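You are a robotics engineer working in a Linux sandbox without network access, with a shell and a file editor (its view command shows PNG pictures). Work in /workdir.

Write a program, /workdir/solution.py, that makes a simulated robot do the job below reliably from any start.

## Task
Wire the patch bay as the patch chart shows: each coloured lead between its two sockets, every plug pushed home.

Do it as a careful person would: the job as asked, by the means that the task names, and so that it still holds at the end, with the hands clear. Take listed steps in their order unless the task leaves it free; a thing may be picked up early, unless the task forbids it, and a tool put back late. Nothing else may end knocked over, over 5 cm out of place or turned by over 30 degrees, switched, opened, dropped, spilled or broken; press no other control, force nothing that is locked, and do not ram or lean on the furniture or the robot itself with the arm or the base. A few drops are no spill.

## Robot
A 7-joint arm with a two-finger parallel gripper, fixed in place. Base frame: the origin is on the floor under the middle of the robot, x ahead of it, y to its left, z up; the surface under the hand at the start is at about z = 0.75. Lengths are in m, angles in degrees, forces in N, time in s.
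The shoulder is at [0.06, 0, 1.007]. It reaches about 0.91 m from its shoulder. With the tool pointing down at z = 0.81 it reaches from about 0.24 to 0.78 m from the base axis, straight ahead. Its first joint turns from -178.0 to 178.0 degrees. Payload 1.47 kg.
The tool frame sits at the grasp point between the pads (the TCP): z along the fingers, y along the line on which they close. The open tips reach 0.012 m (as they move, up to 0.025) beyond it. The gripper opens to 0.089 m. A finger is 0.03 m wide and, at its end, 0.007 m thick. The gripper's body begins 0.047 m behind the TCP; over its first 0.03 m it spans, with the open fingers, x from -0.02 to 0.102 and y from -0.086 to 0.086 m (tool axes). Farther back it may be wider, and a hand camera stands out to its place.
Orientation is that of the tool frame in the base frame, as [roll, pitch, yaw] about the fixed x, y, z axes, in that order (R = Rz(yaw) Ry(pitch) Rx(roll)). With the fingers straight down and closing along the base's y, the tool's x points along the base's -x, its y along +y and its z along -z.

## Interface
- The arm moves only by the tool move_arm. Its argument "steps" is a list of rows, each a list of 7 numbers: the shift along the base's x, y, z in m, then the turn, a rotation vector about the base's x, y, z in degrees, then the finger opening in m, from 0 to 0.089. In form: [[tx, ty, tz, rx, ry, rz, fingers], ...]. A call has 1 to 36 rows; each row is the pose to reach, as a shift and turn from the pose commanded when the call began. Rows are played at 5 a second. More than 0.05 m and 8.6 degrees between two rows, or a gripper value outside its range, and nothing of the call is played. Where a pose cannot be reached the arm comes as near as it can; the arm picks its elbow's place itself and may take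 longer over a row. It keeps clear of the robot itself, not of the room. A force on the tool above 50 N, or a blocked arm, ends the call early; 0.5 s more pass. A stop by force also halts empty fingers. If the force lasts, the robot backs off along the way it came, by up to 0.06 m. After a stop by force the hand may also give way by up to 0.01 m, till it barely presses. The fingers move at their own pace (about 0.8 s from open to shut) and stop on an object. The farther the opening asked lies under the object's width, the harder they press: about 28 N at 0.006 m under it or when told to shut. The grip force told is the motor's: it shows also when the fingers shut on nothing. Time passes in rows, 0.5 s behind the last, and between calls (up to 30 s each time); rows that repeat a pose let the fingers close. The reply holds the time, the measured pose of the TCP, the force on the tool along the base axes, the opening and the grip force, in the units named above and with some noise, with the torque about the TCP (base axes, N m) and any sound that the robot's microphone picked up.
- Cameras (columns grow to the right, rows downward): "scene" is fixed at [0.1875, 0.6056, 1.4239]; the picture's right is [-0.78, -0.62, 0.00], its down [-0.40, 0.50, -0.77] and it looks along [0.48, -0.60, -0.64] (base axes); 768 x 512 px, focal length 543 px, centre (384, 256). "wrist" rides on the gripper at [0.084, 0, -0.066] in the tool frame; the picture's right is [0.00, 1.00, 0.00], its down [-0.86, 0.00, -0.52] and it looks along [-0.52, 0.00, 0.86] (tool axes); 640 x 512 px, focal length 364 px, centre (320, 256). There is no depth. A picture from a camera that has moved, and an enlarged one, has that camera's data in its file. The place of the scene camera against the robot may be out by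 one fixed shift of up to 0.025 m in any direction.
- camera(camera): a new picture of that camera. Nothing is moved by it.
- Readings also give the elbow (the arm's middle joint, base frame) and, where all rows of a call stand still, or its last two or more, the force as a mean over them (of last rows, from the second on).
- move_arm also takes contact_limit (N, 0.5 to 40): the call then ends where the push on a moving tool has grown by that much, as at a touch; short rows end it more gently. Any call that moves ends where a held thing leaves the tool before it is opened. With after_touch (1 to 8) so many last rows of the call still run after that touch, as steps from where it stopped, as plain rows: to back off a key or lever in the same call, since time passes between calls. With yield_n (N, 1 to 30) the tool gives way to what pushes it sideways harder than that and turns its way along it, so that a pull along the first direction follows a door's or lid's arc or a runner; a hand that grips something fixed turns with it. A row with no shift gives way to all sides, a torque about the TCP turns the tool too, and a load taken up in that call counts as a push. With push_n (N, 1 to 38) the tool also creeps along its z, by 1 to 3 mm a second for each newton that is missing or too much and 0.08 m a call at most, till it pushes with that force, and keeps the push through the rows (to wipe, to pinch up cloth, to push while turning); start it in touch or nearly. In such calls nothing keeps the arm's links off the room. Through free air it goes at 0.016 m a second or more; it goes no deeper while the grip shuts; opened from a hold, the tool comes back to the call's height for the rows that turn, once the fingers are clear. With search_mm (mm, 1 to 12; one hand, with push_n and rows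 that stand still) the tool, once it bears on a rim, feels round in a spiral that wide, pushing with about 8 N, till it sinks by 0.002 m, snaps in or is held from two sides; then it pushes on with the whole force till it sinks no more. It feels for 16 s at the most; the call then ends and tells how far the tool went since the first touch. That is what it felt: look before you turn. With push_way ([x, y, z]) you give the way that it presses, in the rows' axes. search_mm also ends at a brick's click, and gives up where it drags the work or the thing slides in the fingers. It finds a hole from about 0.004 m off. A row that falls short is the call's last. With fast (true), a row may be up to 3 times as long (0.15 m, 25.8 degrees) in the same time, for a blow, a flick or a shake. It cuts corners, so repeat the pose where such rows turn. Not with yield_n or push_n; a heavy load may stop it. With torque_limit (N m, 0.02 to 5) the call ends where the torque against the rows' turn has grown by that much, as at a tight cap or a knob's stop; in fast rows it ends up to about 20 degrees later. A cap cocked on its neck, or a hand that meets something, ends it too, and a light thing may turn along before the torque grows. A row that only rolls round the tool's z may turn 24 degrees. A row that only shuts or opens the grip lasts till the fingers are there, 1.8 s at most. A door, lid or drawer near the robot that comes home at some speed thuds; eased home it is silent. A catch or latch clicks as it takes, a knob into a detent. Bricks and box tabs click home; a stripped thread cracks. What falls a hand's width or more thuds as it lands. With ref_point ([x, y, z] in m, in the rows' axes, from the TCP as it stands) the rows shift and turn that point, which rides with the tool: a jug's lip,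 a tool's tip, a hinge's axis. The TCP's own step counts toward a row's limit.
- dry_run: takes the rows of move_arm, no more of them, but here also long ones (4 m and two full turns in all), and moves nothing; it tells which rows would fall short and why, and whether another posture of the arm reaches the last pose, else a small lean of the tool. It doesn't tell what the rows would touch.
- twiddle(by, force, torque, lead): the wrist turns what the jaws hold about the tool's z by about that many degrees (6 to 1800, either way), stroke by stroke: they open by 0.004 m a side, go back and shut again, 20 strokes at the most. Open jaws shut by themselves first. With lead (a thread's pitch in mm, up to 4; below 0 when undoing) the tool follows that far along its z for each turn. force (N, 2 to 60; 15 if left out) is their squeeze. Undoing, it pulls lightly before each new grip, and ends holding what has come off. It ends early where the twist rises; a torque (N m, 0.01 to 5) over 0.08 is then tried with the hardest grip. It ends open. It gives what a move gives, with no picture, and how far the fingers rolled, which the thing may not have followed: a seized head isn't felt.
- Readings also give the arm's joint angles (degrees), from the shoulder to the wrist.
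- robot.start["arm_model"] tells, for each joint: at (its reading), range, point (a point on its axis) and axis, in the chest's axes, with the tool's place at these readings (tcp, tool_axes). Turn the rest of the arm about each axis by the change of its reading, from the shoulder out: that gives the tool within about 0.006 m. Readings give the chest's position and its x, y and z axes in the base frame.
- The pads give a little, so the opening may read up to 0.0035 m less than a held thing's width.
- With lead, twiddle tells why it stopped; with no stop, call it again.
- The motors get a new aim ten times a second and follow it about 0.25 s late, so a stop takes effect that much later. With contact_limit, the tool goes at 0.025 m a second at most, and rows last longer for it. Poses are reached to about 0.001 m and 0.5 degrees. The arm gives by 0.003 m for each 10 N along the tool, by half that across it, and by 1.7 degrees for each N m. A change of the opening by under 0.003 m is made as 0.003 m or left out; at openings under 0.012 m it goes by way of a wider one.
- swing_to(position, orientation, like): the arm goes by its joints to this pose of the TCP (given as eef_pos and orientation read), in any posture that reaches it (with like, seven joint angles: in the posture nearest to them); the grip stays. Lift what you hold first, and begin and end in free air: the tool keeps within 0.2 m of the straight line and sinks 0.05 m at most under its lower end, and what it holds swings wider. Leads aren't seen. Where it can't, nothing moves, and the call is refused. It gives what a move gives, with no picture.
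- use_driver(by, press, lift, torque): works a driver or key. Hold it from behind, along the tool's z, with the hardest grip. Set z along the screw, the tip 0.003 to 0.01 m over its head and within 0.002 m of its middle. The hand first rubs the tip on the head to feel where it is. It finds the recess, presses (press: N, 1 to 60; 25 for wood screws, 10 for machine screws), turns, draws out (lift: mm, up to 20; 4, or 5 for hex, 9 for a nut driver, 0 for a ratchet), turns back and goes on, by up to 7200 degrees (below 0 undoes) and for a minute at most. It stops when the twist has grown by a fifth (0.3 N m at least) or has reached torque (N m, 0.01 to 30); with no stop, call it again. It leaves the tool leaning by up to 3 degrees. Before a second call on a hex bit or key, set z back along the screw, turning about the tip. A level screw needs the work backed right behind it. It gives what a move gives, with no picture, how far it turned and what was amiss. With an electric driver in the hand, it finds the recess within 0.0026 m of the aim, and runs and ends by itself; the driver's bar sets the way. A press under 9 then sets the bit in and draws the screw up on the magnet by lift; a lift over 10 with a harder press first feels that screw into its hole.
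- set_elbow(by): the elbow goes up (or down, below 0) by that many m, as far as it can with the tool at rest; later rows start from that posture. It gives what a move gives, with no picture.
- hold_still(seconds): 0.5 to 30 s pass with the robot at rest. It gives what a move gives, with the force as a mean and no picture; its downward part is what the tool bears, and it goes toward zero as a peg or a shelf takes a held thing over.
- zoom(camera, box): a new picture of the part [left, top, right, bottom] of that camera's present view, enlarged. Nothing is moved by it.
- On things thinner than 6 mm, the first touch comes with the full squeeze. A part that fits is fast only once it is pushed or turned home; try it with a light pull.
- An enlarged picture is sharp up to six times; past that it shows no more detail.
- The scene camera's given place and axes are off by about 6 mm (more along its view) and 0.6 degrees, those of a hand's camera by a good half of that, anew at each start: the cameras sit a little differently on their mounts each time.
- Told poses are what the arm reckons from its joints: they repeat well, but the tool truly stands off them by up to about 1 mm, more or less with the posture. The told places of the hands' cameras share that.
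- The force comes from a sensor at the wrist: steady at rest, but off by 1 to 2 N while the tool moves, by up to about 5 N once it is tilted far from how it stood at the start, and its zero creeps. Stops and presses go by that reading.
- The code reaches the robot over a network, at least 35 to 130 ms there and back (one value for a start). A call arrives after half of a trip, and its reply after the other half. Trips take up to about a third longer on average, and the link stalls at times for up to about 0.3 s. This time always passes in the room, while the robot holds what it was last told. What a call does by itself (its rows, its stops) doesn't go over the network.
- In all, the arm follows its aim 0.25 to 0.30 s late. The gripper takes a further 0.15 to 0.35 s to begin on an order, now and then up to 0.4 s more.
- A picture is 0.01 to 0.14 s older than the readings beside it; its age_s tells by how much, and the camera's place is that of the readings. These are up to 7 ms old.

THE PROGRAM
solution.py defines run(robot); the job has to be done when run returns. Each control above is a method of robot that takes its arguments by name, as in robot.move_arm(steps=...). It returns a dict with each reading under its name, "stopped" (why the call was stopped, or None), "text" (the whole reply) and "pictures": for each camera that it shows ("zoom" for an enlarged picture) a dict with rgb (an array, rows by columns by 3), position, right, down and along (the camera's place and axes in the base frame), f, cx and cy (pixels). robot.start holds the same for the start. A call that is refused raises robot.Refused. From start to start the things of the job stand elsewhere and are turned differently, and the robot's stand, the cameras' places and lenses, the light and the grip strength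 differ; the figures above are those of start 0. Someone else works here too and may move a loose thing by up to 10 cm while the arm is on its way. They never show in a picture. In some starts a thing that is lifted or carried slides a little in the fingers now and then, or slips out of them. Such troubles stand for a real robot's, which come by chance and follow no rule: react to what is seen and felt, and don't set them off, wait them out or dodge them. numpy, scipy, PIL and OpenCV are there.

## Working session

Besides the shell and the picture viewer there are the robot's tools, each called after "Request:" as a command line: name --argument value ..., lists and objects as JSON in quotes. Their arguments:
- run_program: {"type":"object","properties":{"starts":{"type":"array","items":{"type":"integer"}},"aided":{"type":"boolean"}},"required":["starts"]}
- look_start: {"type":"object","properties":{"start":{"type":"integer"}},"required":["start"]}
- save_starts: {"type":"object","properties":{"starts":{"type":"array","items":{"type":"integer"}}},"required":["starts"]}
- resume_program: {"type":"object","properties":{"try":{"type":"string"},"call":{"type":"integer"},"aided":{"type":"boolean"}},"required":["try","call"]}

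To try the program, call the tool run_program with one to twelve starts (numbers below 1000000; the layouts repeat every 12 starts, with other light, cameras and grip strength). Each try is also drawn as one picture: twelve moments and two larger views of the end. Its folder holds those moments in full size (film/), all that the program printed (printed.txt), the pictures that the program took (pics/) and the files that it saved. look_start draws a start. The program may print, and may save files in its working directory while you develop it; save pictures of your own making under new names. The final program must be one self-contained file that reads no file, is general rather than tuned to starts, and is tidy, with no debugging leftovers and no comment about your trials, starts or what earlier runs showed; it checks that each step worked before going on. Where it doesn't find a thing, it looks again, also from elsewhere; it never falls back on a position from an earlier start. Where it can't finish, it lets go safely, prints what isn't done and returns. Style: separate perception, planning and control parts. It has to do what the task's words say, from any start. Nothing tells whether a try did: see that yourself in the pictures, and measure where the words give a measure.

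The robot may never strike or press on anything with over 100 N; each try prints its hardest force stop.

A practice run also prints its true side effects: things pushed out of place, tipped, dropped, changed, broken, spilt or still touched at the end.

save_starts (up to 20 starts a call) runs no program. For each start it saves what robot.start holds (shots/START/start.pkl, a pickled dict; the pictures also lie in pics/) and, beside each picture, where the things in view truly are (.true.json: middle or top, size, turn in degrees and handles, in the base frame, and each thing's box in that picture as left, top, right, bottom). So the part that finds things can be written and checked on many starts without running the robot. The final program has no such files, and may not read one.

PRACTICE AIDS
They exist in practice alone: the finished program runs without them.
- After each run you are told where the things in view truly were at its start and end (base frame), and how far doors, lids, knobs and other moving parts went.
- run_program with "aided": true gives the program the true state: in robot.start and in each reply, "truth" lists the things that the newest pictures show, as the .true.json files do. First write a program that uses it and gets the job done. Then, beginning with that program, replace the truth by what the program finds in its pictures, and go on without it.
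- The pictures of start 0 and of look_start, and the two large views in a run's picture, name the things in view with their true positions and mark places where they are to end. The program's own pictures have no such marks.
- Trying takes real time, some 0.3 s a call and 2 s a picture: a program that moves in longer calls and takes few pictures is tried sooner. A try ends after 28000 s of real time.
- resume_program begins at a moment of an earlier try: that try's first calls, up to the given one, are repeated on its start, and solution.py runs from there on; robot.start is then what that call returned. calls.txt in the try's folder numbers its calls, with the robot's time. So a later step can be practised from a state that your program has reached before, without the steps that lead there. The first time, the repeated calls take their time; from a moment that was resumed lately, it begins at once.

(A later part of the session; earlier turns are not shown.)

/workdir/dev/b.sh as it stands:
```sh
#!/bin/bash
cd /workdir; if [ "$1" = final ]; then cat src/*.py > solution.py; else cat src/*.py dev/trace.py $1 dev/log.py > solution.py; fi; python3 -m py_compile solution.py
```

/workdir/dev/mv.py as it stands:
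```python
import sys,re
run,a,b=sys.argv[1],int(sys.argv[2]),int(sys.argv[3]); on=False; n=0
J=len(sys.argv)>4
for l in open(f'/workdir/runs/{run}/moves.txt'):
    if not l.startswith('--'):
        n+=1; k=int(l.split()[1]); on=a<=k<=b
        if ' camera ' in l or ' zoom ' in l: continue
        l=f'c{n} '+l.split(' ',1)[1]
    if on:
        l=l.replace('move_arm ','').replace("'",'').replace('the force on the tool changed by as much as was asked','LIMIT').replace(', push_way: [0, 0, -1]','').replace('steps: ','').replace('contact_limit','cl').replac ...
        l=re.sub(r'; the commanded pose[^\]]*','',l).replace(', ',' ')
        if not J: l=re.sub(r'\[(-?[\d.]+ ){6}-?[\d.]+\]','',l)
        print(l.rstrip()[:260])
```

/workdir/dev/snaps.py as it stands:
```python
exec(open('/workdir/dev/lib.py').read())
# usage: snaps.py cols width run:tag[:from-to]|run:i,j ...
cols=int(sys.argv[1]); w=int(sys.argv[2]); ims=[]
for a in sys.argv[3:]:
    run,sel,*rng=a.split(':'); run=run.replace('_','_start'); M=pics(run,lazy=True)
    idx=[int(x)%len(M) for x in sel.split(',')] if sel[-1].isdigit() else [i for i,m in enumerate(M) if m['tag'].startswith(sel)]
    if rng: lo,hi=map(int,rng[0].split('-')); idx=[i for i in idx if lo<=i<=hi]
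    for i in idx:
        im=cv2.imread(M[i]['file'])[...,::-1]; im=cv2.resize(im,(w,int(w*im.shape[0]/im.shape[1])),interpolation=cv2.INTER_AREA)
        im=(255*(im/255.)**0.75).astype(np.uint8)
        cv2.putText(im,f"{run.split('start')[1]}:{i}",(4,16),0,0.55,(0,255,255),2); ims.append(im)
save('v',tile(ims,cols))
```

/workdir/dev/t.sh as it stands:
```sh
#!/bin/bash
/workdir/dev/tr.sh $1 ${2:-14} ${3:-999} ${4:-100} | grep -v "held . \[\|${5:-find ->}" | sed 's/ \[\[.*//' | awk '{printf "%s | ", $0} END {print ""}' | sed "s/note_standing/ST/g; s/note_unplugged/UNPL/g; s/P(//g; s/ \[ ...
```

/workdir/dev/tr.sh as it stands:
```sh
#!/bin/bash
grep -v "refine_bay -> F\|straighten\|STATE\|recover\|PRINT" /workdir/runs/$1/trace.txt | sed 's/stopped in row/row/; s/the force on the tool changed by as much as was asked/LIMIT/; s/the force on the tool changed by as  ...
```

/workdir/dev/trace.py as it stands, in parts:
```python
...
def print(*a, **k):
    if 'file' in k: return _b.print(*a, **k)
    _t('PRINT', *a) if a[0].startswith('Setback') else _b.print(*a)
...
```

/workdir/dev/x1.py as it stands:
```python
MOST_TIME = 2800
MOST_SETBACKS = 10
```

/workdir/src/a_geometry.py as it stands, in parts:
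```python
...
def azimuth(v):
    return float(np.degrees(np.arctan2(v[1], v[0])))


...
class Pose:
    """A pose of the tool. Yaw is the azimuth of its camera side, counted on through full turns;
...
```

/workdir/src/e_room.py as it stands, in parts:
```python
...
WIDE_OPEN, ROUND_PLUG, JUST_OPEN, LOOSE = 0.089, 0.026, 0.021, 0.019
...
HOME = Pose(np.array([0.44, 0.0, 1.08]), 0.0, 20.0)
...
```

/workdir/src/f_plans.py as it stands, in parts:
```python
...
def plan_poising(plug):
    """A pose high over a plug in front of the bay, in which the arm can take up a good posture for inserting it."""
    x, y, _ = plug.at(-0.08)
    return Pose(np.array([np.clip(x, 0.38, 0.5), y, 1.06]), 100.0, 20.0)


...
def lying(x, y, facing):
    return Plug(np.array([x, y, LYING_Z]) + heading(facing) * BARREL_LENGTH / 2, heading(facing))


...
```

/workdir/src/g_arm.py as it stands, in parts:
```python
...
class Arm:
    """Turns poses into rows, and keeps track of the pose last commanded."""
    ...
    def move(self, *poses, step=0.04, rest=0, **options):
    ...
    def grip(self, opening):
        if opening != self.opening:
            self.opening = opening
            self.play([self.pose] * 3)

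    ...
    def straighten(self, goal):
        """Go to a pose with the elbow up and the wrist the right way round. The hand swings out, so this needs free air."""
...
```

View /workdir/tmp/v.png

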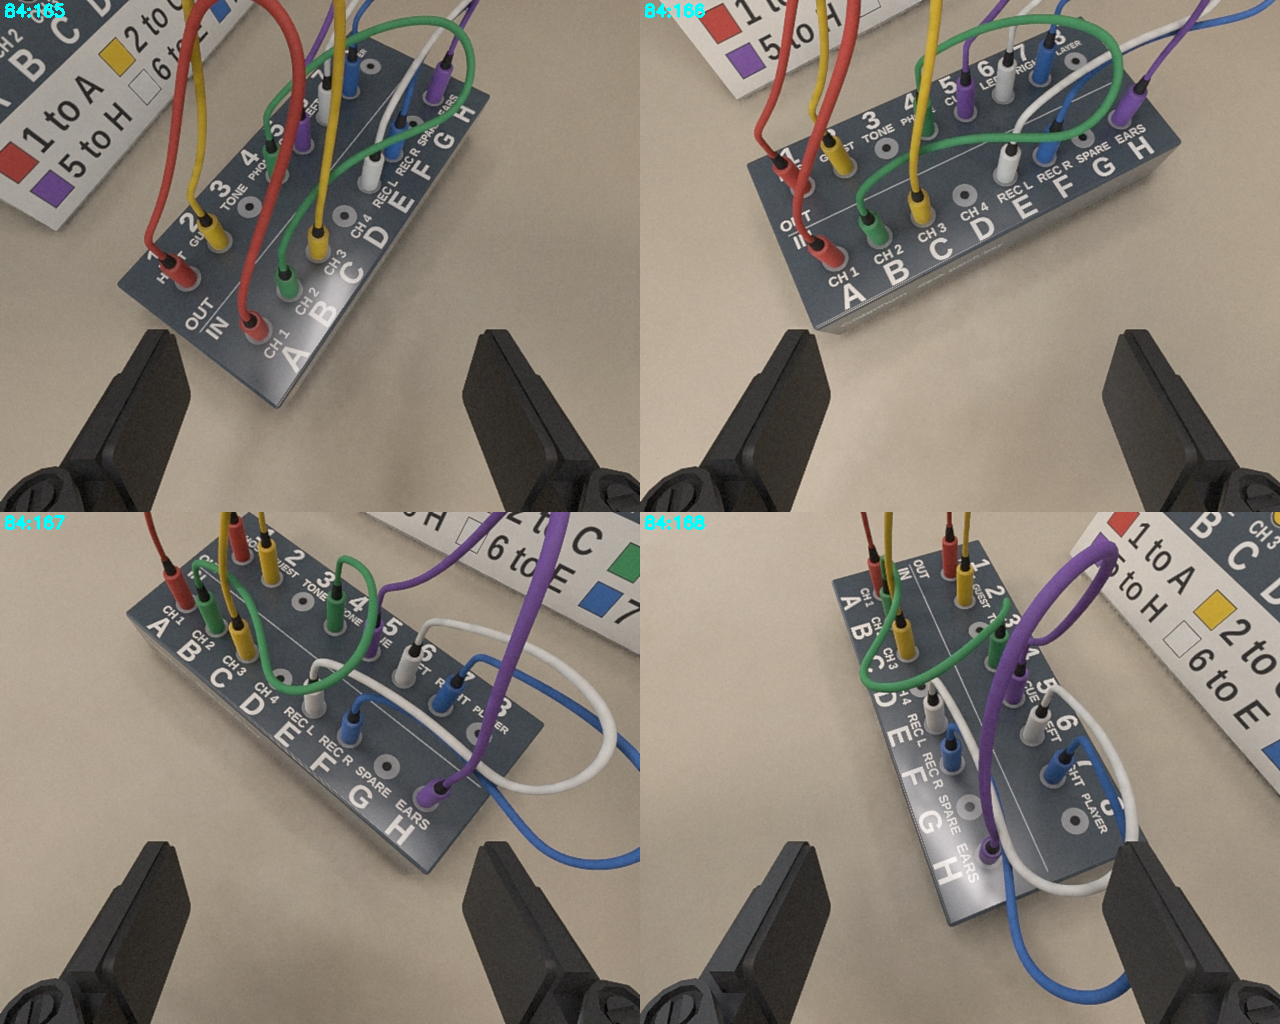

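```bash
cd /workdir && cat > dev/x3.py <<'E'
def run(robot):
    arm = Arm(robot); arm.move(HOME); arm.straighten(HOME); arm.grip(ROUND_PLUG)
    for x, y in [(0.345, -0.27), (0.46, -0.27), (0.42, -0.32), (0.45, -0.1)]:
        for pitch in (-20, 0, 20):
            arm.straighten(plan_poising(lying(x, y, 180)))
            arm.move(Pose(np.array([x, y, 0.87]), 120, pitch))
            try:
                for yaw in range(150, 290, 10): arm.move(Pose(np.array([x, y, 0.87]), yaw, pitch)); q = arm.reading['joint angles']; e = arm.reading['elbow']
            except Setback: pass
            _b.print(x, y, pitch, 'max yaw', round(arm.pose.yaw), 'rel', round(arm.pose.yaw - azimuth([x, y])), np.round(q), np.round(e, 2))
            with suppress(Setback): arm.move(Pose(np.array([x, y, 0.87]), 103, 0), Pose(np.array([x, y, 1.06]), 100, 20))
            _b.print('    back', np.round(arm.reading['joint angles']))
E
dev/b.sh dev/x3.py
```

```text
(no output)
```

Request:
run_program --starts '[0]' --aided true

```text
start 0: the program ran to its end; ended at 206 s after 113 calls; force stops 0; side effects: none; picture: runs/032_start0/film.png
truly, at the start (base frame, m): green patch lead middle [0.607, 0.322, 0.753]; green plug middle [0.488, 0.347, 0.757], turned -91.0 degrees; green plug middle [0.487, 0.301, 0.757], turned -91.0 degrees; white patch lead middle [0.589, 0.223, 0.753]; white plug middle [0.468, 0.245, 0.757], turned -89.0 degrees; white plug middle [0.469, 0.199, 0.757], turned -89.0 degrees; red patch lead middle [0.81, 0.153, 0.753]; red plug middle [0.695, 0.193, 0.757], turned -98.0 degrees; red plug middle [0.688, 0.148, 0.757], turned -98.0 degrees; blue patch lead middle [0.669, -0.28, 0.753]; blue plug middle [0.549, -0.256, 0.757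], turned -90.0 degrees; blue plug middle [0.549, -0.302, 0.757], turned -90.0 degrees; yellow patch lead middle [0.711, -0.361, 0.754]; yellow plug middle [0.592, -0.334, 0.757], turned -92.0 degrees; yellow plug middle [0.591, -0.38, 0.757], turned -92.0 degrees; purple patch lead middle [0.589, -0.38, 0.753]
truly, at the end (base frame, m): green patch lead middle [0.607, 0.322, 0.753]; green plug middle [0.488, 0.347, 0.757], turned -91.0 degrees; green plug middle [0.487, 0.301, 0.757], turned -91.0 degrees; white patch lead middle [0.589, 0.223, 0.753]; white plug middle [0.468, 0.245, 0.757], turned -89.0 degrees; white plug middle [0.469, 0.199, 0.757], turned -89.0 degrees; red patch lead middle [0.81, 0.153, 0.753]; red plug middle [0.695, 0.193, 0.757], turned -98.0 degrees; red plug middle [0.688, 0.148, 0.757], turned -98.0 degrees; blue patch lead middle [0.669, -0.28, 0.753]; blue plug middle [0.549, -0.256, 0.757], turned -90.0 degrees; blue plug middle [0.549, -0.302, 0.757], turned -90.0 degrees; yellow patch lead middle [0.711, -0.361, 0.754]; yellow plug middle [0.592, -0.334, 0.757], turned -92.0 degrees; yellow plug middle [0.591, -0.38, 0.757], turned -92.0 degrees; purple patch lead middle [0.589, -0.38, 0.753]
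0.345 -0.27 -20 max yaw 179 rel 217 [  43. -116.  -71.  146.  -91.  102. -175.] [-0.11 -0.22  0.9 ]
    back [ 67. -74. -59.  99. -44. 119. -93.]
0.345 -0.27 0 max yaw 189 rel 227 [  67. -116.  -60.  133.  -90.  129. -175.] [-0.01 -0.27  0.9 ]
    back [ 71. -78. -56.  98. -48. 123. -90.]
0.345 -0.27 20 max yaw 195 rel 233 [-110.   78.  103.  122.  -71.  114. -176.] [ 0.01 -0.28  1.08]
    back [-108.   80.  125.   97.  -49.  125.  -89.]
0.46 -0.27 -20 max yaw 186 rel 217 [-124.   54.   90.  133.  -64.   47. -175.] [-0.03 -0.23  1.18]
    back [-92.  67. 110.  80. -48. 116. -95.]
0.46 -0.27 0 max yaw 190 rel 221 [-102.   92.  107.  116.  -84.  106. -175.] [ 0.05 -0.3   1.01]
    back [-86.  78. 123.  78. -60. 126. -88.]
0.46 -0.27 20 max yaw 192 rel 223 [ -87.   80.  100.   99.  -77.  118. -175.] [ 0.13 -0.28  1.07]
    back [-85.  80. 124.  78. -61. 127. -88.]
0.42 -0.32 -20 max yaw 179 rel 217 [-125.  101.  106.  130.  -91.   89. -175.] [-0.06 -0.27  0.96]
    back [ -96.   69.  112.   77.  -51.  121. -101.]
0.42 -0.32 0 max yaw 183 rel 220 [-113.   75.   98.  117.  -73.   90. -175.] [-0.   -0.28  1.09]
    back [-90.  80. 126.  75. -64. 131. -95.]
0.42 -0.32 20 max yaw 184 rel 222 [ -96.   71.   93.  100.  -69.  109. -176.] [ 0.08 -0.28  1.11]
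    back [-90.  79. 125.  75. -63. 131. -95.]
0.45 -0.1 -20 max yaw 208 rel 221 [  71. -111.  -72.  145.  -90.   97. -176.] [ 0.02 -0.28  0.92]
    back [ 89. -75. -58. 105. -45. 109. -68.]
0.45 -0.1 0 max yaw 216 rel 229 [  80.  -73.  -77.  133.  -69.   87. -176.] [ 0.06 -0.28  1.11]
    back [ 94. -82. -54. 104. -50. 114. -64.]
0.45 -0.1 20 max yaw 223 rel 235 [ -77.   86.  106.  120.  -77.  122. -175.] [ 0.17 -0.27  1.04]
    back [-83.  86. 129. 104. -52. 118. -61.]
```

```bash
cd /workdir && dev/b.sh dev/x1.py; python3 dev/snaps.py 4 470 031_93:27,33,38,47,52,84,93,102,107,113,146,161
```

```text
(no output)
```

View /workdir/tmp/v.png

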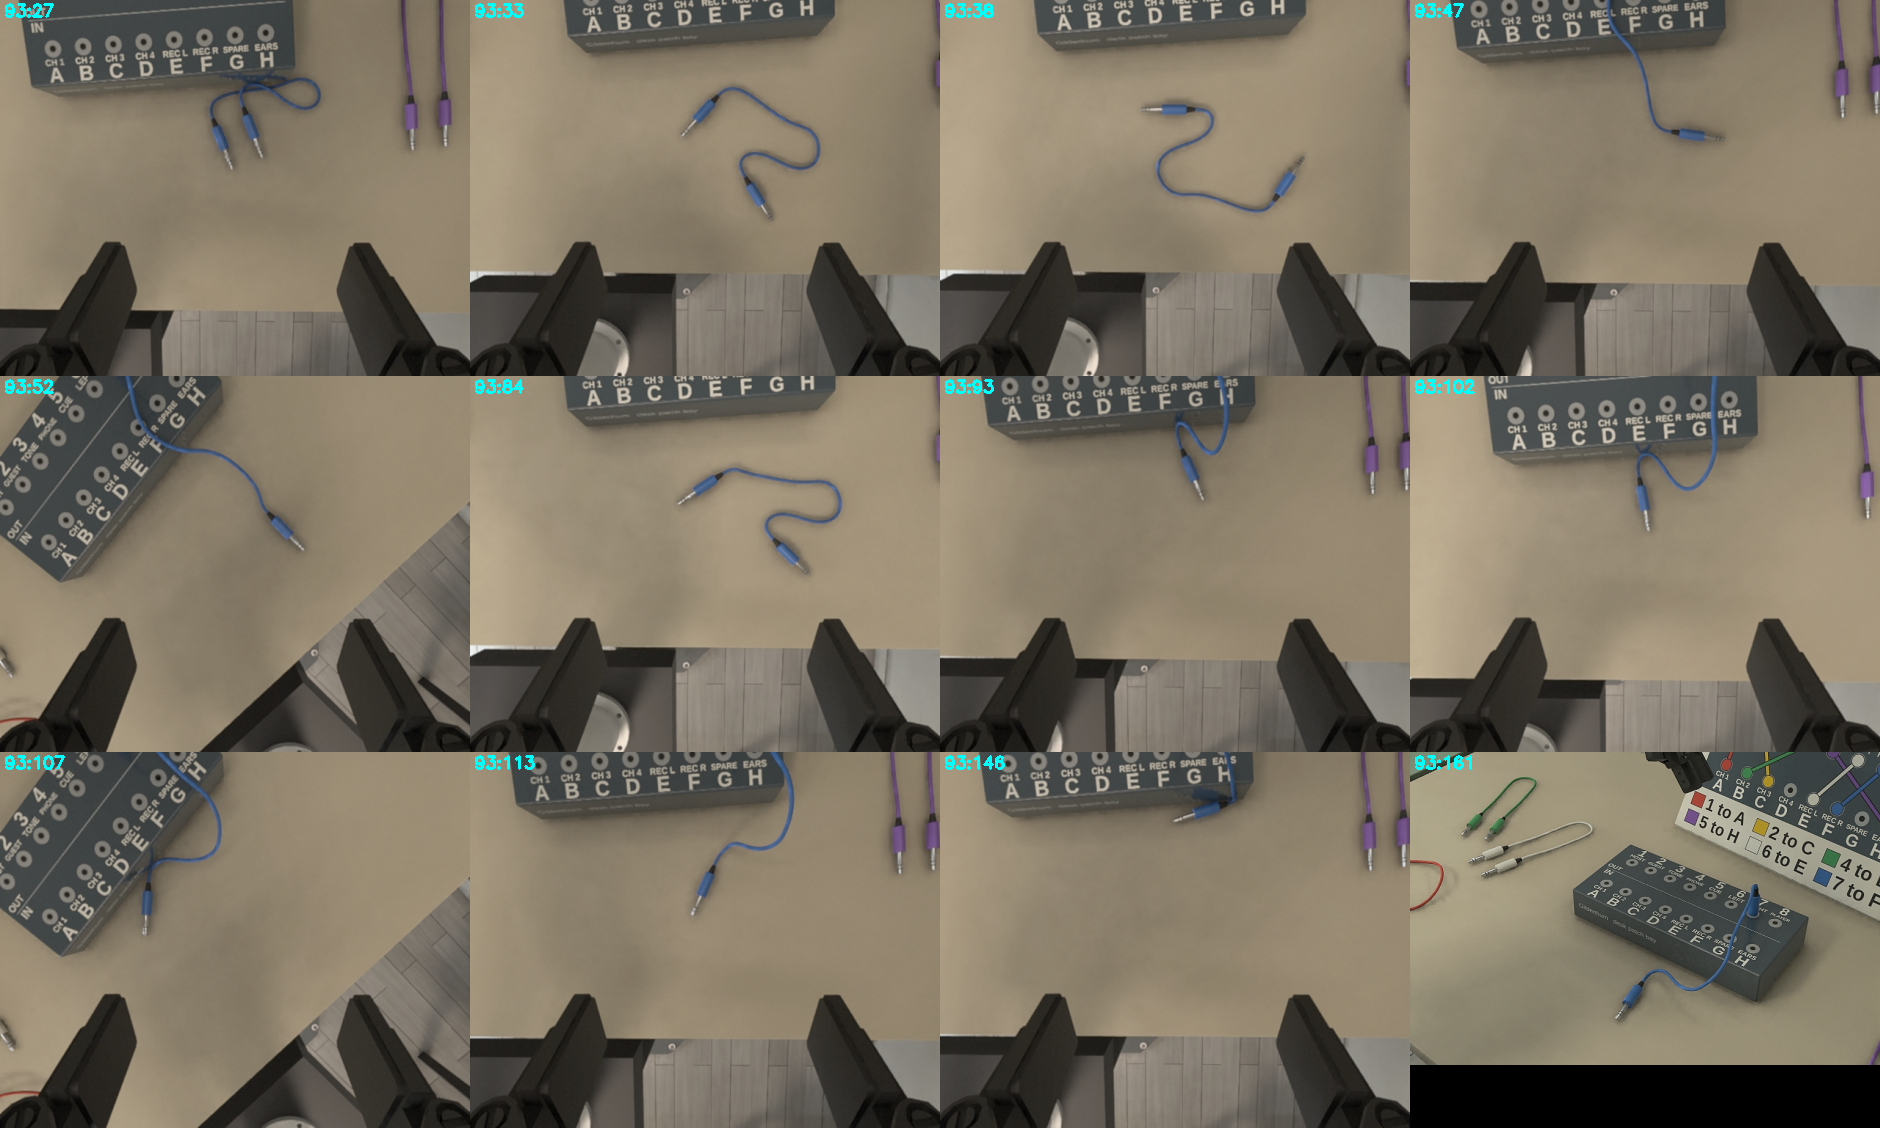

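```bash
cd /workdir && (python3 dev/mv.py 031_start91 79 79 | sed -n 3,7p;  python3 dev/mv.py 031_start93 110 110 | sed -n 3,7p; for n in 47 54 70 77 120 126 132; do python3 dev/mv.py 031_start94 $n $n | head -1; done; python3 dev/mv.py 031_start92 83 100 | grep -E "push_n|held|clear|REGR") | sed -E 's/\[mf: [^]]*\]//; s/the tool went since the first touch//' | cut -c1-175; grep -E "SETB" runs/031_start90/trace.txt; dev/t.sh 031_start94 36 140 170 | grep -oE "#[0-9]+ move_lead [^|]*"; python3 dev/snaps.py 4 470 031_94:44,47,54,70,77,120,126,132 031_91:80 031_93:111 031_92:85,86
```

```text
c288 79 {9 cl: 7} [0.3709 0.0652 0.7877] [179.9 0.2 101.3] [0.3 0.3 0.1] 0.0136
c289 79 {5 cl: 5} [0.3707 0.0648 0.776] [179.9 0.2 101.3] [0.7 0.2 0.2] 0.0136  ["stopped in row 5: LIMIT]
c290 79 {3} [0.3707 0.0648 0.7761] [179.9 0.2 101.3] [0.4 0.2 0.3] 0.0196  ]
c291 79 {8 cl: 7} [0.3723 0.0595 0.7795] [-179.9 -21.6 101.4] [0.2 0.1 0.5] 0.0196  ["stopped in row 5: LIMIT]
-- SETBACK stopped in row 5: LIMIT [insert_second regrip move]
c461 110 {10 cl: 7} [0.4227 -0.2318 0.7932] [179.7 21.1 107.3] [-1.2 -0.4 -0.3] 0.014
c462 110 {5 cl: 5} [0.4231 -0.2321 0.7808] [179.7 21.1 107.3] [-0.8 -0.7 -0.2] 0.014
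c463 110 {3} [0.4231 -0.2321 0.7809] [179.7 21.1 107.3] [-0.8 -0.6 0.1] 0.0187  ]
c464 110 {12 cl: 7} [0.4288 -0.2401 0.7863] [179.3 0.1 107.5] [-0.7 -0.7 0.9] 0.0184  ["stopped in row 5: LIMIT]
-- SETBACK stopped in row 5: LIMIT [insert_second regrip move]
c160 47 {15 cl: 5} [0.2978 0.146 0.7874] [-179.7 -9.9 -34.5] [-0.4 -0.2 1.0] 0.0256  ["stopped in row 13: LIMIT]
c182 54 {15 cl: 5} [0.3076 0.1419 0.7895] [179.8 -10.0 -34.6] [0.3 -0.1 0.1] 0.0264  ["stopped in row 12: LIMIT]
c235 70 {15 cl: 5} [0.2913 0.1377 0.7913] [-179.7 -49.9 -46.5] [1.4 0.2 -0.5] 0.0256  ["stopped in row 8: LIMIT]
c257 77 {15 cl: 5} [0.3074 0.1425 0.7899] [-180.0 -10.0 -30.9] [-0.1 -0.4 0.9] 0.026  ["stopped in row 12: LIMIT]
c417 120 {15 cl: 5} [0.3154 0.1183 0.7925] [-179.8 -29.8 139.4] [-0.1 -1.2 0.0] 0.0256  ["stopped in row 11: LIMIT]
c437 126 {15 cl: 5} [0.3392 0.1306 0.7854] [-179.7 -40.1 156.5] [-0.6 -1.0 0.0] 0.0256  ["stopped in row 14: LIMIT]
c457 132 {15 cl: 5} [0.3272 0.1348 0.7886] [180.0 0.1 -22.4] [-0.2 -0.4 0.6] 0.026  ["stopped in row 12: LIMIT]
-- REGRIP 3 [-2.8 -0.   0.1] 9.5 s28
--    held 3 [ 7.8 -0.  -7.2] 5.1 s22
--    held 3 [ 0.1  0.  -0.6] 0.4 s22
c322 89 {3 push_n: 11.38 search_mm: 4} [0.5028 -0.1777 0.858] [179.4 22.6 167.3] [-0.9 0.6 1.4] 0.0137   : [-0.0015 0.0008 -0.009] stopped in row 3: it sank and bears again or
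c323 89 {8 push_n: 11.38 yield_n: 1} [0.5024 -0.1777 0.8576] [179.3 23.1 167.3] [-0.1 0.0 11.3] 0.0137  ]
c324 89 {5 push_n: 1.38 yield_n: 1} [0.502 -0.1773 0.8582] [179.6 22.8 167.4] [1.6 -1.1 2.6] 0.0137  ]
--    held 2 [0.3 0.  0.1] 0.1 s22
--    held 3 [ 0.2 -0.   0.2] 1.0 s21
-- clear_hole [ 0.5116 -0.1801  0.8047]
--    held 3 [-0.1 -0.  -0.6] 0.0 s21
c335 94 {3 push_n: 11.95 search_mm: 5} [0.5027 -0.178 0.858] [179.1 22.3 167.3] [-0.2 0.3 2.0] 0.0137   : [-0.0018 0.0003 -0.0082] stopped in row 3: it sank and bears again or
c336 94 {8 push_n: 11.95 yield_n: 1} [0.5023 -0.178 0.8575] [179.0 22.8 167.4] [-1.3 0.8 12.2] 0.0137  ]
c337 94 {5 push_n: 1.95 yield_n: 1} [0.502 -0.1779 0.8577] [179.1 22.6 167.3] [2.3 -1.2 2.8] 0.0137  ]
--    held 2 [ 0.4  0.  -0.6] 0.3 s22
--    held 3 [-0.3  0.   0.3] 1.0 s21
-- clear_hole [ 0.5116 -0.18    0.8052]
--    held 3 [-0.1 -0.  -0.2] 0.1 s21
c348 99 {3 push_n: 14.69 search_mm: 6} [0.504 -0.178 0.8587] [179.2 21.3 167.2] [-0.4 0.9 1.2] 0.0137   : [-0.0014 0.0 -0.0074] stopped in row 3: it sank and bears again or is
c349 99 {8 push_n: 14.69 yield_n: 1} [0.5041 -0.1778 0.8585] [179.4 21.6 167.3] [-0.6 0.3 13.7] 0.0137  ]
c350 99 {5 push_n: 4.69 yield_n: 1} [0.5038 -0.178 0.8586] [179.2 21.5 167.2] [0.4 0.0 4.2] 0.0137  ]
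--    held 2 [ 0.9  0.  -0.7] 0.5 s21
#38 move_lead white [0.537 0.398 0.757] az148 dr7 
#44 move_lead green [0.298 0.148 0.756] az145 dr-0 
#51 move_lead green [0.298 0.148 0.756] az145 dr-0 
#67 move_lead green [0.298 0.132 0.756] az132 dr0 
#74 move_lead green [0.299 0.147 0.756] az149 dr0 
#90 move_lead purple [0.658 -0.305 0.758] az172 dr-0 
#117 move_lead green [0.295 0.136 0.756] az140 dr0 
#123 move_lead green [0.313 0.140 0.756] az157 dr0 
#129 move_lead green [0.313 0.140 0.756] az157 dr0 
#135 move_lead green [0.313 0.140 0.756] az157 dr0 
#140 move_lead green [0.397 0.157 0.756] az116 dr-0 
```

View /workdir/tmp/v.png

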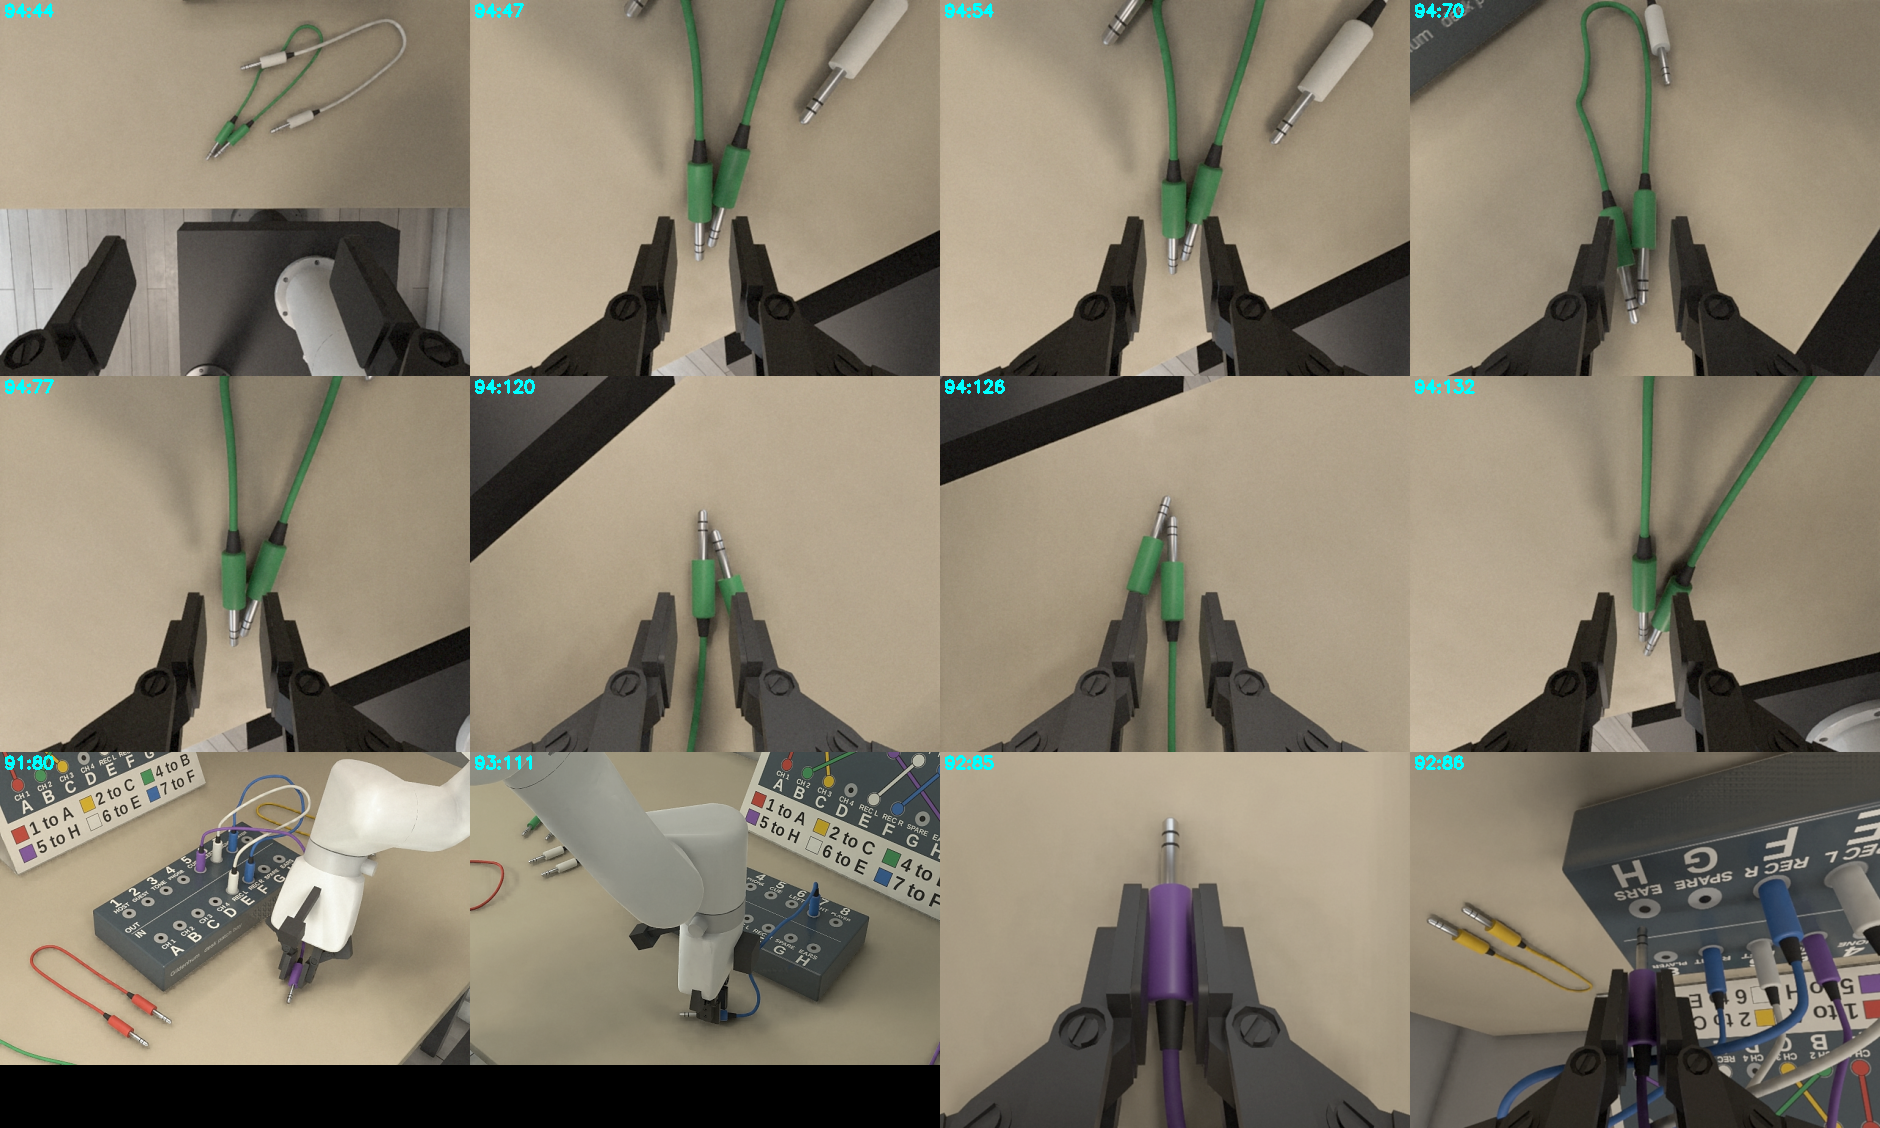

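```bash
cd /workdir && wc -l src/* && cat dev/b.sh && cat src/f_plans.py
```

```text
  179 src/a_geometry.py
  129 src/b_bay.py
   70 src/c_chart.py
  287 src/d_plugs.py
  157 src/e_room.py
  309 src/f_plans.py
  136 src/g_arm.py
  514 src/h_job.py
 1781 total
#!/bin/bash
cd /workdir; if [ "$1" = final ]; then cat src/*.py > solution.py; else cat src/*.py dev/trace.py $1 dev/log.py > solution.py; fi; python3 -m py_compile solution.py
# ---------------------------------------------------------------------------
# Planning: views, grasps and ways
# ---------------------------------------------------------------------------

PAD_CORNERS = np.array([[-0.015, 0, 0.025], [0.015, 0, 0.025]])
LANE, HANG_HEIGHT, NEAREST_X = -0.2, 0.43, 0.26
LEFT, RIGHT = 1, -1
LAYING_WAY = [(0.07, 0.1, HANG_HEIGHT), (0.07, 0.1, 0.36), (-0.04, 0.05, 0.28), (-0.1, 0, 0.16), (-0.04, 0, 0.08), (0, 0, 0.03), (0, 0, 0.012)]
SWEEP = [np.array([x, y, LYING_Z]) for x, y in [(0.45, 0), (0.45, -0.36), (0.68, -0.36), (0.68, 0), (0.68, 0.36), (0.45, 0.36)]]


def within_wrist_range(yaw, position):
    """The same yaw, counted so that the last joint can reach it."""
    return azimuth(position) + 10 + wrap(yaw - azimuth(position) - 10)


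def viewing(point, distance, yaw, pitch, above_centre=0.0):
    """The pose in which the hand camera has the point that many degrees above the middle of its picture."""
    angle = np.radians(CAMERA_TILT - above_centre)
    return Pose.placing(CAMERA + distance * np.array([-np.sin(angle), 0, np.cos(angle)]), point, yaw, pitch)


def plan_overview(room, point, now):
    """A pose near the present one from which the point shows from well above."""
    judge, options = room.judge(), []
    for yaw, pitch in itertools.product(range(-135, 136, 45), (-5, 10, 25, 40)):
        pose = viewing(point, 0.38, yaw, pitch, 12)
        ray = pose.to_base(CAMERA) - point
        hidden = room.distances(point + np.linspace(0.05, 0.5, 8)[:, None] * ray).min() < 0.01
        turning = abs(yaw - now.yaw) + abs(yaw - azimuth(point)) * 1.1
        options.append((judge.cost(pose, WIDE_OPEN, 0.04) + hidden + angle_between(ray, UP) / 60 + turning / 400, pose))
    return cheapest(options)


def resting(room, pose):
    """The pose, raised if need be so that the pads stay off the table and the bay."""
    corners = pose.to_base(PAD_CORNERS)
    return pose.shifted(max(room.floor(corners.mean(0)) + 0.0007 - corners[:, 2].min(), 0) * UP)


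def grasp_pose(room, plug, yaw, pitch, along):
    """The pose in which the ends of the pads take the plug `along` its axis, as deep as what it lies on allows."""
    way = plug.way @ Pose(plug.front, yaw, pitch).axes
    under = np.cross(way, [0, 1, 0]) * np.sign(way[0])
    corner = PAD_CORNERS[(PAD_CORNERS @ under).argmax()]
    for depth in np.arange(0.009, 0.004, -0.0005):
        line = corner - depth * under + np.linspace(-0.04, 0.04, 161)[:, None] * way
        covered = line[np.all(np.abs(line[:, ::2]) <= PAD_CORNERS[1, ::2], axis=1)]
        pose = Pose.placing(covered.mean(0), plug.at(along), yaw, pitch)
        if pose.to_base(PAD_CORNERS)[:, 2].min() > room.floor(plug.middle) + 0.0005:
            break
    return pose


def grasp_cost(judge, pose):
    return max(judge.cost(pose.backed(distance), margin=0.006) for distance in (0, 0.015, 0.04, 0.08))


def plan_inserting_grasp(room, plug):
    """A grasp from behind with the camera over the tip, so that the plug can be turned tip down and aimed."""
    judge, options = room.judge(plug.middle), []
    for slant in (37, 41, 45):
        pose = grasp_pose(room, plug, azimuth(plug.way) % 360, 90 - slant - plug.droop, -0.022)
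        options.append((grasp_cost(judge, pose) + (slant - 37) / 30, pose))
    return cheapest(options, 1.1)


def fit_to_insert(held):
    """Whether the pads hold enough of the barrel, at a slant that leaves the hand room over the bay."""
    barrel = held.at(np.linspace(-BARREL_LENGTH, 0, 35))
    covered = np.all(np.abs(barrel[:, ::2]) <= PAD_CORNERS[1, ::2], axis=1)
    straight = 25 < angle_between(held.way, UP) < 48 and abs(held.way[1]) < 0.1
    return straight and covered.sum() >= 8 and ((PAD_CORNERS - held.front) @ held.way).max() < 0.006


def plan_leaning_back(room, now, grasp):
    """The way from one grasp on a lying plug to another, with the pads just off the table."""
    return [resting(room, now.towards(grasp, share)).shifted(0.001 * UP) for share in (0.25, 0.5, 0.75, 1)]


def plan_poising(plug):
    """A pose high over a plug in front of the bay, in which the arm can take up a good posture for inserting it."""
    x, y, _ = plug.at(-0.08)
    return Pose(np.array([np.clip(x, 0.38, 0.5), y, 1.06]), 100.0, 20.0)


def plan_close_looks(room, grasp):
    """Two poses over a grasp for a stereo look at the plug, upright if there is room for that."""
    judge, options = room.judge(), []
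    for k, pitch in enumerate((np.clip(grasp.pitch, -10, 20), grasp.pitch)):
        over = Pose(grasp.position + 0.015 * UP, grasp.yaw, pitch)
        poses = [over.shifted(over.axes @ [-0.005, 0.03 * side, -0.09]) for side in (-1, 1)]
        options.append((max(map(judge.cost, poses)) + 0.3 * k, poses))
    return cheapest(options)


def plan_lifting_grasp(room, plug, tethered=False, best_pitch=10):
    """A grasp from above. For a tethered plug: if possible with the camera over the tip, and never wound the other way."""
    judge, options = room.judge(plug.middle), []
    for side, pitch, along in itertools.product((180, 0) if tethered else (180, 0, 360), range(-30, 51, 10), (-0.017, -0.007, -0.027)):
        yaw = azimuth(plug.way) % 360 - side
        if abs(yaw - azimuth(plug.front)) < (210 if tethered else 195):
            pose = grasp_pose(room, plug, yaw, pitch, along)
            awkward = abs(yaw - azimuth(plug.front)) / 400 + abs(pitch - best_pitch) / 200 + 15 * abs(along + 0.017)
            end_on = ramp(abs(unit(plug.middle - pose.backed(0.05).to_base(CAMERA)) @ plug.way), 0.78, 1)
            options.append((grasp_cost(judge, pose) + awkward + 2 * end_on + 2 * (tethered and side > 0), pose))
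    return cheapest(options, 5.5 if tethered else 4.0)


def easiest_first(room, plugs):
    """Those of the plugs that can be lifted, the one with most room round it first."""
    grasps = [(plug, plan_lifting_grasp(room, plug)) for plug in plugs]
    costs = [(room.judge(plug.middle).cost(grasp, margin=0.03), plug) for plug, grasp in grasps if grasp]
    return [plug for _, plug in sorted(costs, key=lambda option: option[0])]


def work_order(patches):
    """From the far end of the numbered row towards socket 1, so that the hand can always lean over empty sockets."""
    return sorted(patches, key=lambda patch: -(patch.sockets[0] % 8))


def lying(x, y, facing):
    return Plug(np.array([x, y, LYING_Z]) + heading(facing) * BARREL_LENGTH / 2, heading(facing))


def lane_place(bay, out, across, facing):
    """A plug lying in front of the bay."""
    x, y, _ = bay.to_base([out, across, 0])
    return lying(max(x, 0.29), y, bay.yaw + facing)


def in_the_way(bay, socket, plug):
    """Whether a plug lies where the lead for this socket is to be laid out."""
    out, across, _ = bay.to_local(plug.middle) - SOCKETS[socket] * [0, 1, 0]
    return -0.31 < out < -BAY_HALF[0] and -0.15 < across < 0.19


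def inner_side(plug, others):
    """On which side of a plug its cord doubles back: it keeps the shape of a hairpin."""
    return RIGHT if others and np.cross(plug.way, others[0].middle - plug.middle)[2] < 0 else LEFT


def partner(place, side):
    """Where the other plug of a hairpin lies."""
    return Plug(place.front + 0.06 * side * np.cross(UP, place.way), place.way)


def legs(plugs):
    """Points along plugs and the straight parts of their cords."""
    return np.array([plug.at(np.linspace(0, -0.2, 11)) for plug in plugs]).reshape(-1, 3)


def crossed(room, patch, plug):
    """Whether another lead seems to lie across the cord of this plug."""
    return norm(legs(room.other_plugs(patch))[:, None] - legs([plug] + room.loose[patch])).min(initial=1) < 0.015


def least_crowded(room, patch, places, side):
    """Of the places for a lead's held plug, one of the first where the lead keeps away from everything else."""
    others, options = np.reshape([plug.middle for plug in room.other_plugs(patch)], (-1, 1, 3)), []
    for k, place in enumerate(places):
        points = legs([place, partner(place, side)])
        gaps = np.minimum(norm(others - points).min(0, initial=1), 1.5 * room.distances(points))
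        options.append((ramp(gaps, 0.09, 0) ** 2 @ np.tile([3, 2, 1] + [0.5] * 8, 2) + 0.3 * k / len(places), place))
    return cheapest(options)


def plan_lane(room, patch, side):
    """Where to lay a plug so that its lead lies in front of the bay with both tips towards socket 1.

    From there both plugs go in without twisting the cord, and its loop leans away from the free sockets."""
    shifts = sorted(itertools.product((0, -0.03), (0, 0.03, -0.03)), key=norm)
    across = SOCKETS[patch.sockets[0], 1] + 0.085 + 0.01 * side
    return least_crowded(room, patch, [lane_place(room.bay, LANE + 0.035 * side + out, across + along, 100 - 5 * side)
                                       for out, along in shifts], side)


def plan_parking(room, patch, side):
    """Where to lay a plug so that its lead is out of the way."""
    places = [lying(x, y, facing * np.sign(y)) for y in (-0.38, 0.38, -0.45, 0.45, -0.52) for x in (0.35, 0.42) for facing in (180, 135)]
    return least_crowded(room, patch, [place for place in places if abs(room.bay.to_local(place.middle)[1]) > 0.35], side)


def ready_plug(room, socket, plugs, strictly):
    """The plug to put into the socket if it lies right for that (strictly: its whole lead), else None."""
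    def in_lane(plug):
        out, across, _ = room.bay.to_local(plug.middle) - SOCKETS[socket]
        return -0.36 < out < -0.14 and -0.02 < across < 0.17 and 55 < wrap(azimuth(plug.way) - room.bay.yaw) < 165

    plugs = sorted(filter(in_lane, plugs), key=lambda plug: -room.bay.to_local(plug.middle)[0])
    if strictly and (len(plugs) < 2 or inner_side(plugs[0], plugs[1:]) != LEFT):
        return None
    return next((plug for plug in plugs[:1 if strictly else 2] if plan_inserting_grasp(room, plug)), None)


def tethered_places(bay, socket):
    """Places in front of the bay for the loose plug of a lead whose other plug is in the socket."""
    return [lane_place(bay, out, SOCKETS[socket, 1] + across, 103) for out in (-0.18, -0.2) for across in (0.03, 0.06, 0)]


def laid_down(room, held, place):
    """The pose that lays a held plug flat at a place."""
    slope = np.degrees(np.arctan(held.way[2] / held.way[0]))
    yaw = within_wrist_range(azimuth(place.way) + (180 if held.way[0] < 0 else 0), place.front)
    return resting(room, Pose.placing(held.middle, place.middle + 0.002 * UP, yaw, np.clip(slope, -35, 55)))


def plan_putting_down(room, now, held, places):
    """The way that takes a held plug to the best of the places with its cord trailing."""
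    judge, options = room.judge(), []
    ends = [laid_down(room, held, place) for place in places]
    end = cheapest([(judge.cost(pose, margin=0.03, held=held) + 0.02 * k, pose) for k, pose in enumerate(ends)])
    for height in (0.025, 0.05, 0.08, 0.12, 0.16, 0.22):
        way = [now.shifted(max(LYING_Z + height - now.to_base(held.middle)[2], 0.015) * UP), end.shifted(height * UP)]
        options.append((judge.way_cost(way, held=held) + 4 * height, way + [end.shifted(0.012 * UP)]))
    return cheapest(options), end


def hanging(room, held, point, yaw, pitch):
    """The pose within reach, and clear of the bay, in which the held lead hangs free nearest to a point."""
    spots = np.array(list(itertools.product(np.arange(0.3, 0.63, 0.02), np.arange(-0.46, 0.47, 0.02), [TABLE_Z])))
    spots = spots[room.distances(spots) > 0.07]
    poses = [Pose.placing(held.at(-0.06), spot + HANG_HEIGHT * UP, yaw, pitch) for spot in spots]
    return cheapest([(norm(spot - point) + 30 * overreach(pose), pose) for spot, pose in zip(spots, poses)])


def plan_hoisting(room, grasp, held, other_end):
    """The way that lifts a lead off the table, so that it sweeps nothing along when it is carried."""
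    pitch = np.clip(grasp.pitch, 0, 30)
    return [grasp.shifted(0.08 * UP), hanging(room, held, (grasp.position + other_end) / 2, grasp.yaw, pitch)]


def plan_laying(room, now, held, place, side):
    """The way that carries a hanging lead round the bay, sets its lower plug down and lays it as a hairpin."""
    end = laid_down(room, held, place)
    offsets = LAYING_WAY @ np.array([place.way, side * np.cross(UP, place.way), UP])
    way = [within_reach(end.shifted(offset)) for offset in offsets]
    fronts = [room.bay.to_base([LANE, room.bay.to_local(pose.position)[1], 0]) for pose in (now, way[0])]
    corners = [hanging(room, held, front, *now.towards(end, share).angles[:2]) for front, share in zip(fronts, (0.3, 1))]
    return corners + way, end


def cord_entry(bay, plug, margin=-0.01):
    """Where the plug's cord meets the bay if it goes straight on; None if it passes by more than the margin."""
    line = plug.at(-np.arange(0.04, 0.17, 0.002))
    gaps = box_distance(bay.to_local(line)[:, :2], -BAY_HALF, BAY_HALF)
    return line[np.maximum(gaps, 0).argmin()] if gaps.min() < margin and line[:, 2].max() < TABLE_Z + 0.04 else None


def plan_drawing_out(grasp, held, entry):
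    """The swing that stands a trapped cord up at the bay's edge."""
    middle = grasp.to_base(held.middle)
    axis = unit(np.cross(middle - entry, UP))
    return [Pose.placing(held.middle, entry + 0.98 * turn(axis, angle) @ (middle - entry), grasp.yaw,
                         grasp.pitch + angle * np.sign(held.way[0])) for angle in (15, 30, 45, 60, 72)]


def pulled_on(pose, held, force):
    """The next pose in pulling a cord up. It gives way sideways, so as not to drag the bay, as far as the arm reaches."""
    way = 0.02 * UP + np.clip(0.004 * force, -0.012, 0.012) * [1, 1, 0] * (force[2] < -2.5)
    return within_reach(Pose.placing(held.middle, pose.to_base(held.middle) + way, pose.yaw, 0.93 * pose.pitch))


def aimed(held, point, yaw):
    """The pose that has the held plug upright with its tip at the point."""
    return Pose.placing(held.tip, point, yaw, -np.degrees(np.arctan2(held.way[0], held.way[2])))


def tilted(held, point, yaw, droop):
    """The pose that has the held plug's tail at the point and its tip that many degrees downwards."""
    return Pose.placing(held.tail, point, yaw, aimed(held, point, yaw).pitch + 90 - droop)


def plan_lean(room, socket, held):
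    """The yaw towards which the hand can lean while it inserts the held plug: towards socket 1 if there is room."""
    judge, options = room.judge(), []
    for turned in range(0, 96, 5):
        pose = aimed(held, room.bay.sockets[socket] - 0.02 * UP, room.bay.yaw + 90 + turned)
        hidden = judge.plugs.query(pose.to_base(np.linspace(CAMERA, held.front, 12)))[0].min() < 0.015
        options.append((judge.cost(pose, JUST_OPEN) + judge.cost(pose.backed(0.05), JUST_OPEN) + 3 * hidden + turned / 60, pose.yaw))
    return cheapest(options)


def plan_carry(room, socket, grasp, held):
    """The way of a plug from the table round those already in, to just above its socket."""
    bay, goal, yaw = room.bay, SOCKETS[socket], plan_lean(room, socket, held)
    near = goal + 0.04 * heading(yaw - bay.yaw)
    return [grasp.shifted(0.03 * UP), tilted(held, bay.to_base([-0.13, near[1] + 0.01, 0.08]), yaw, 45),
            tilted(held, bay.to_base(near + 0.1 * UP), yaw, 70), aimed(held, bay.to_base(goal + 0.014 * UP), yaw)]


def plan_sweep(room, start, held, way, farthest):
    """The pose up to which the held plug can be drawn along a level way."""
    judge = room.judge()
    ends = [(share, start.shifted(share * farthest * way)) for share in (1, 0.85, 0.7, 0.5, 0.3, 0)]
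    return cheapest([(judge.way_cost([start, end], margin=0.005, held=held) + 30 * max(NEAREST_X - end.to_base(held.front)[0], 0)
                      - 0.7 * share, end) for share, end in ends])


def plan_pressing_grasp(room, hole, height, yaw):
    """A grasp on a standing plug whose axis runs through the tool's centre, so that pushing does not tilt it."""
    judge, options = room.judge(Plug(hole, -UP).middle), []
    for turned, pitch in itertools.product((0, -15, 15, -30, 30, -60, 60, 90), (-35, -25, -15)):
        home = Pose(hole + 0.035 * UP, yaw + turned, pitch)
        if home.yaw < 200:
            options.append((judge.cost(home, JUST_OPEN, 0.005) + abs(turned) / 100 + abs(pitch + 35) / 60, home.shifted(height * UP)))
    return cheapest(options)
```

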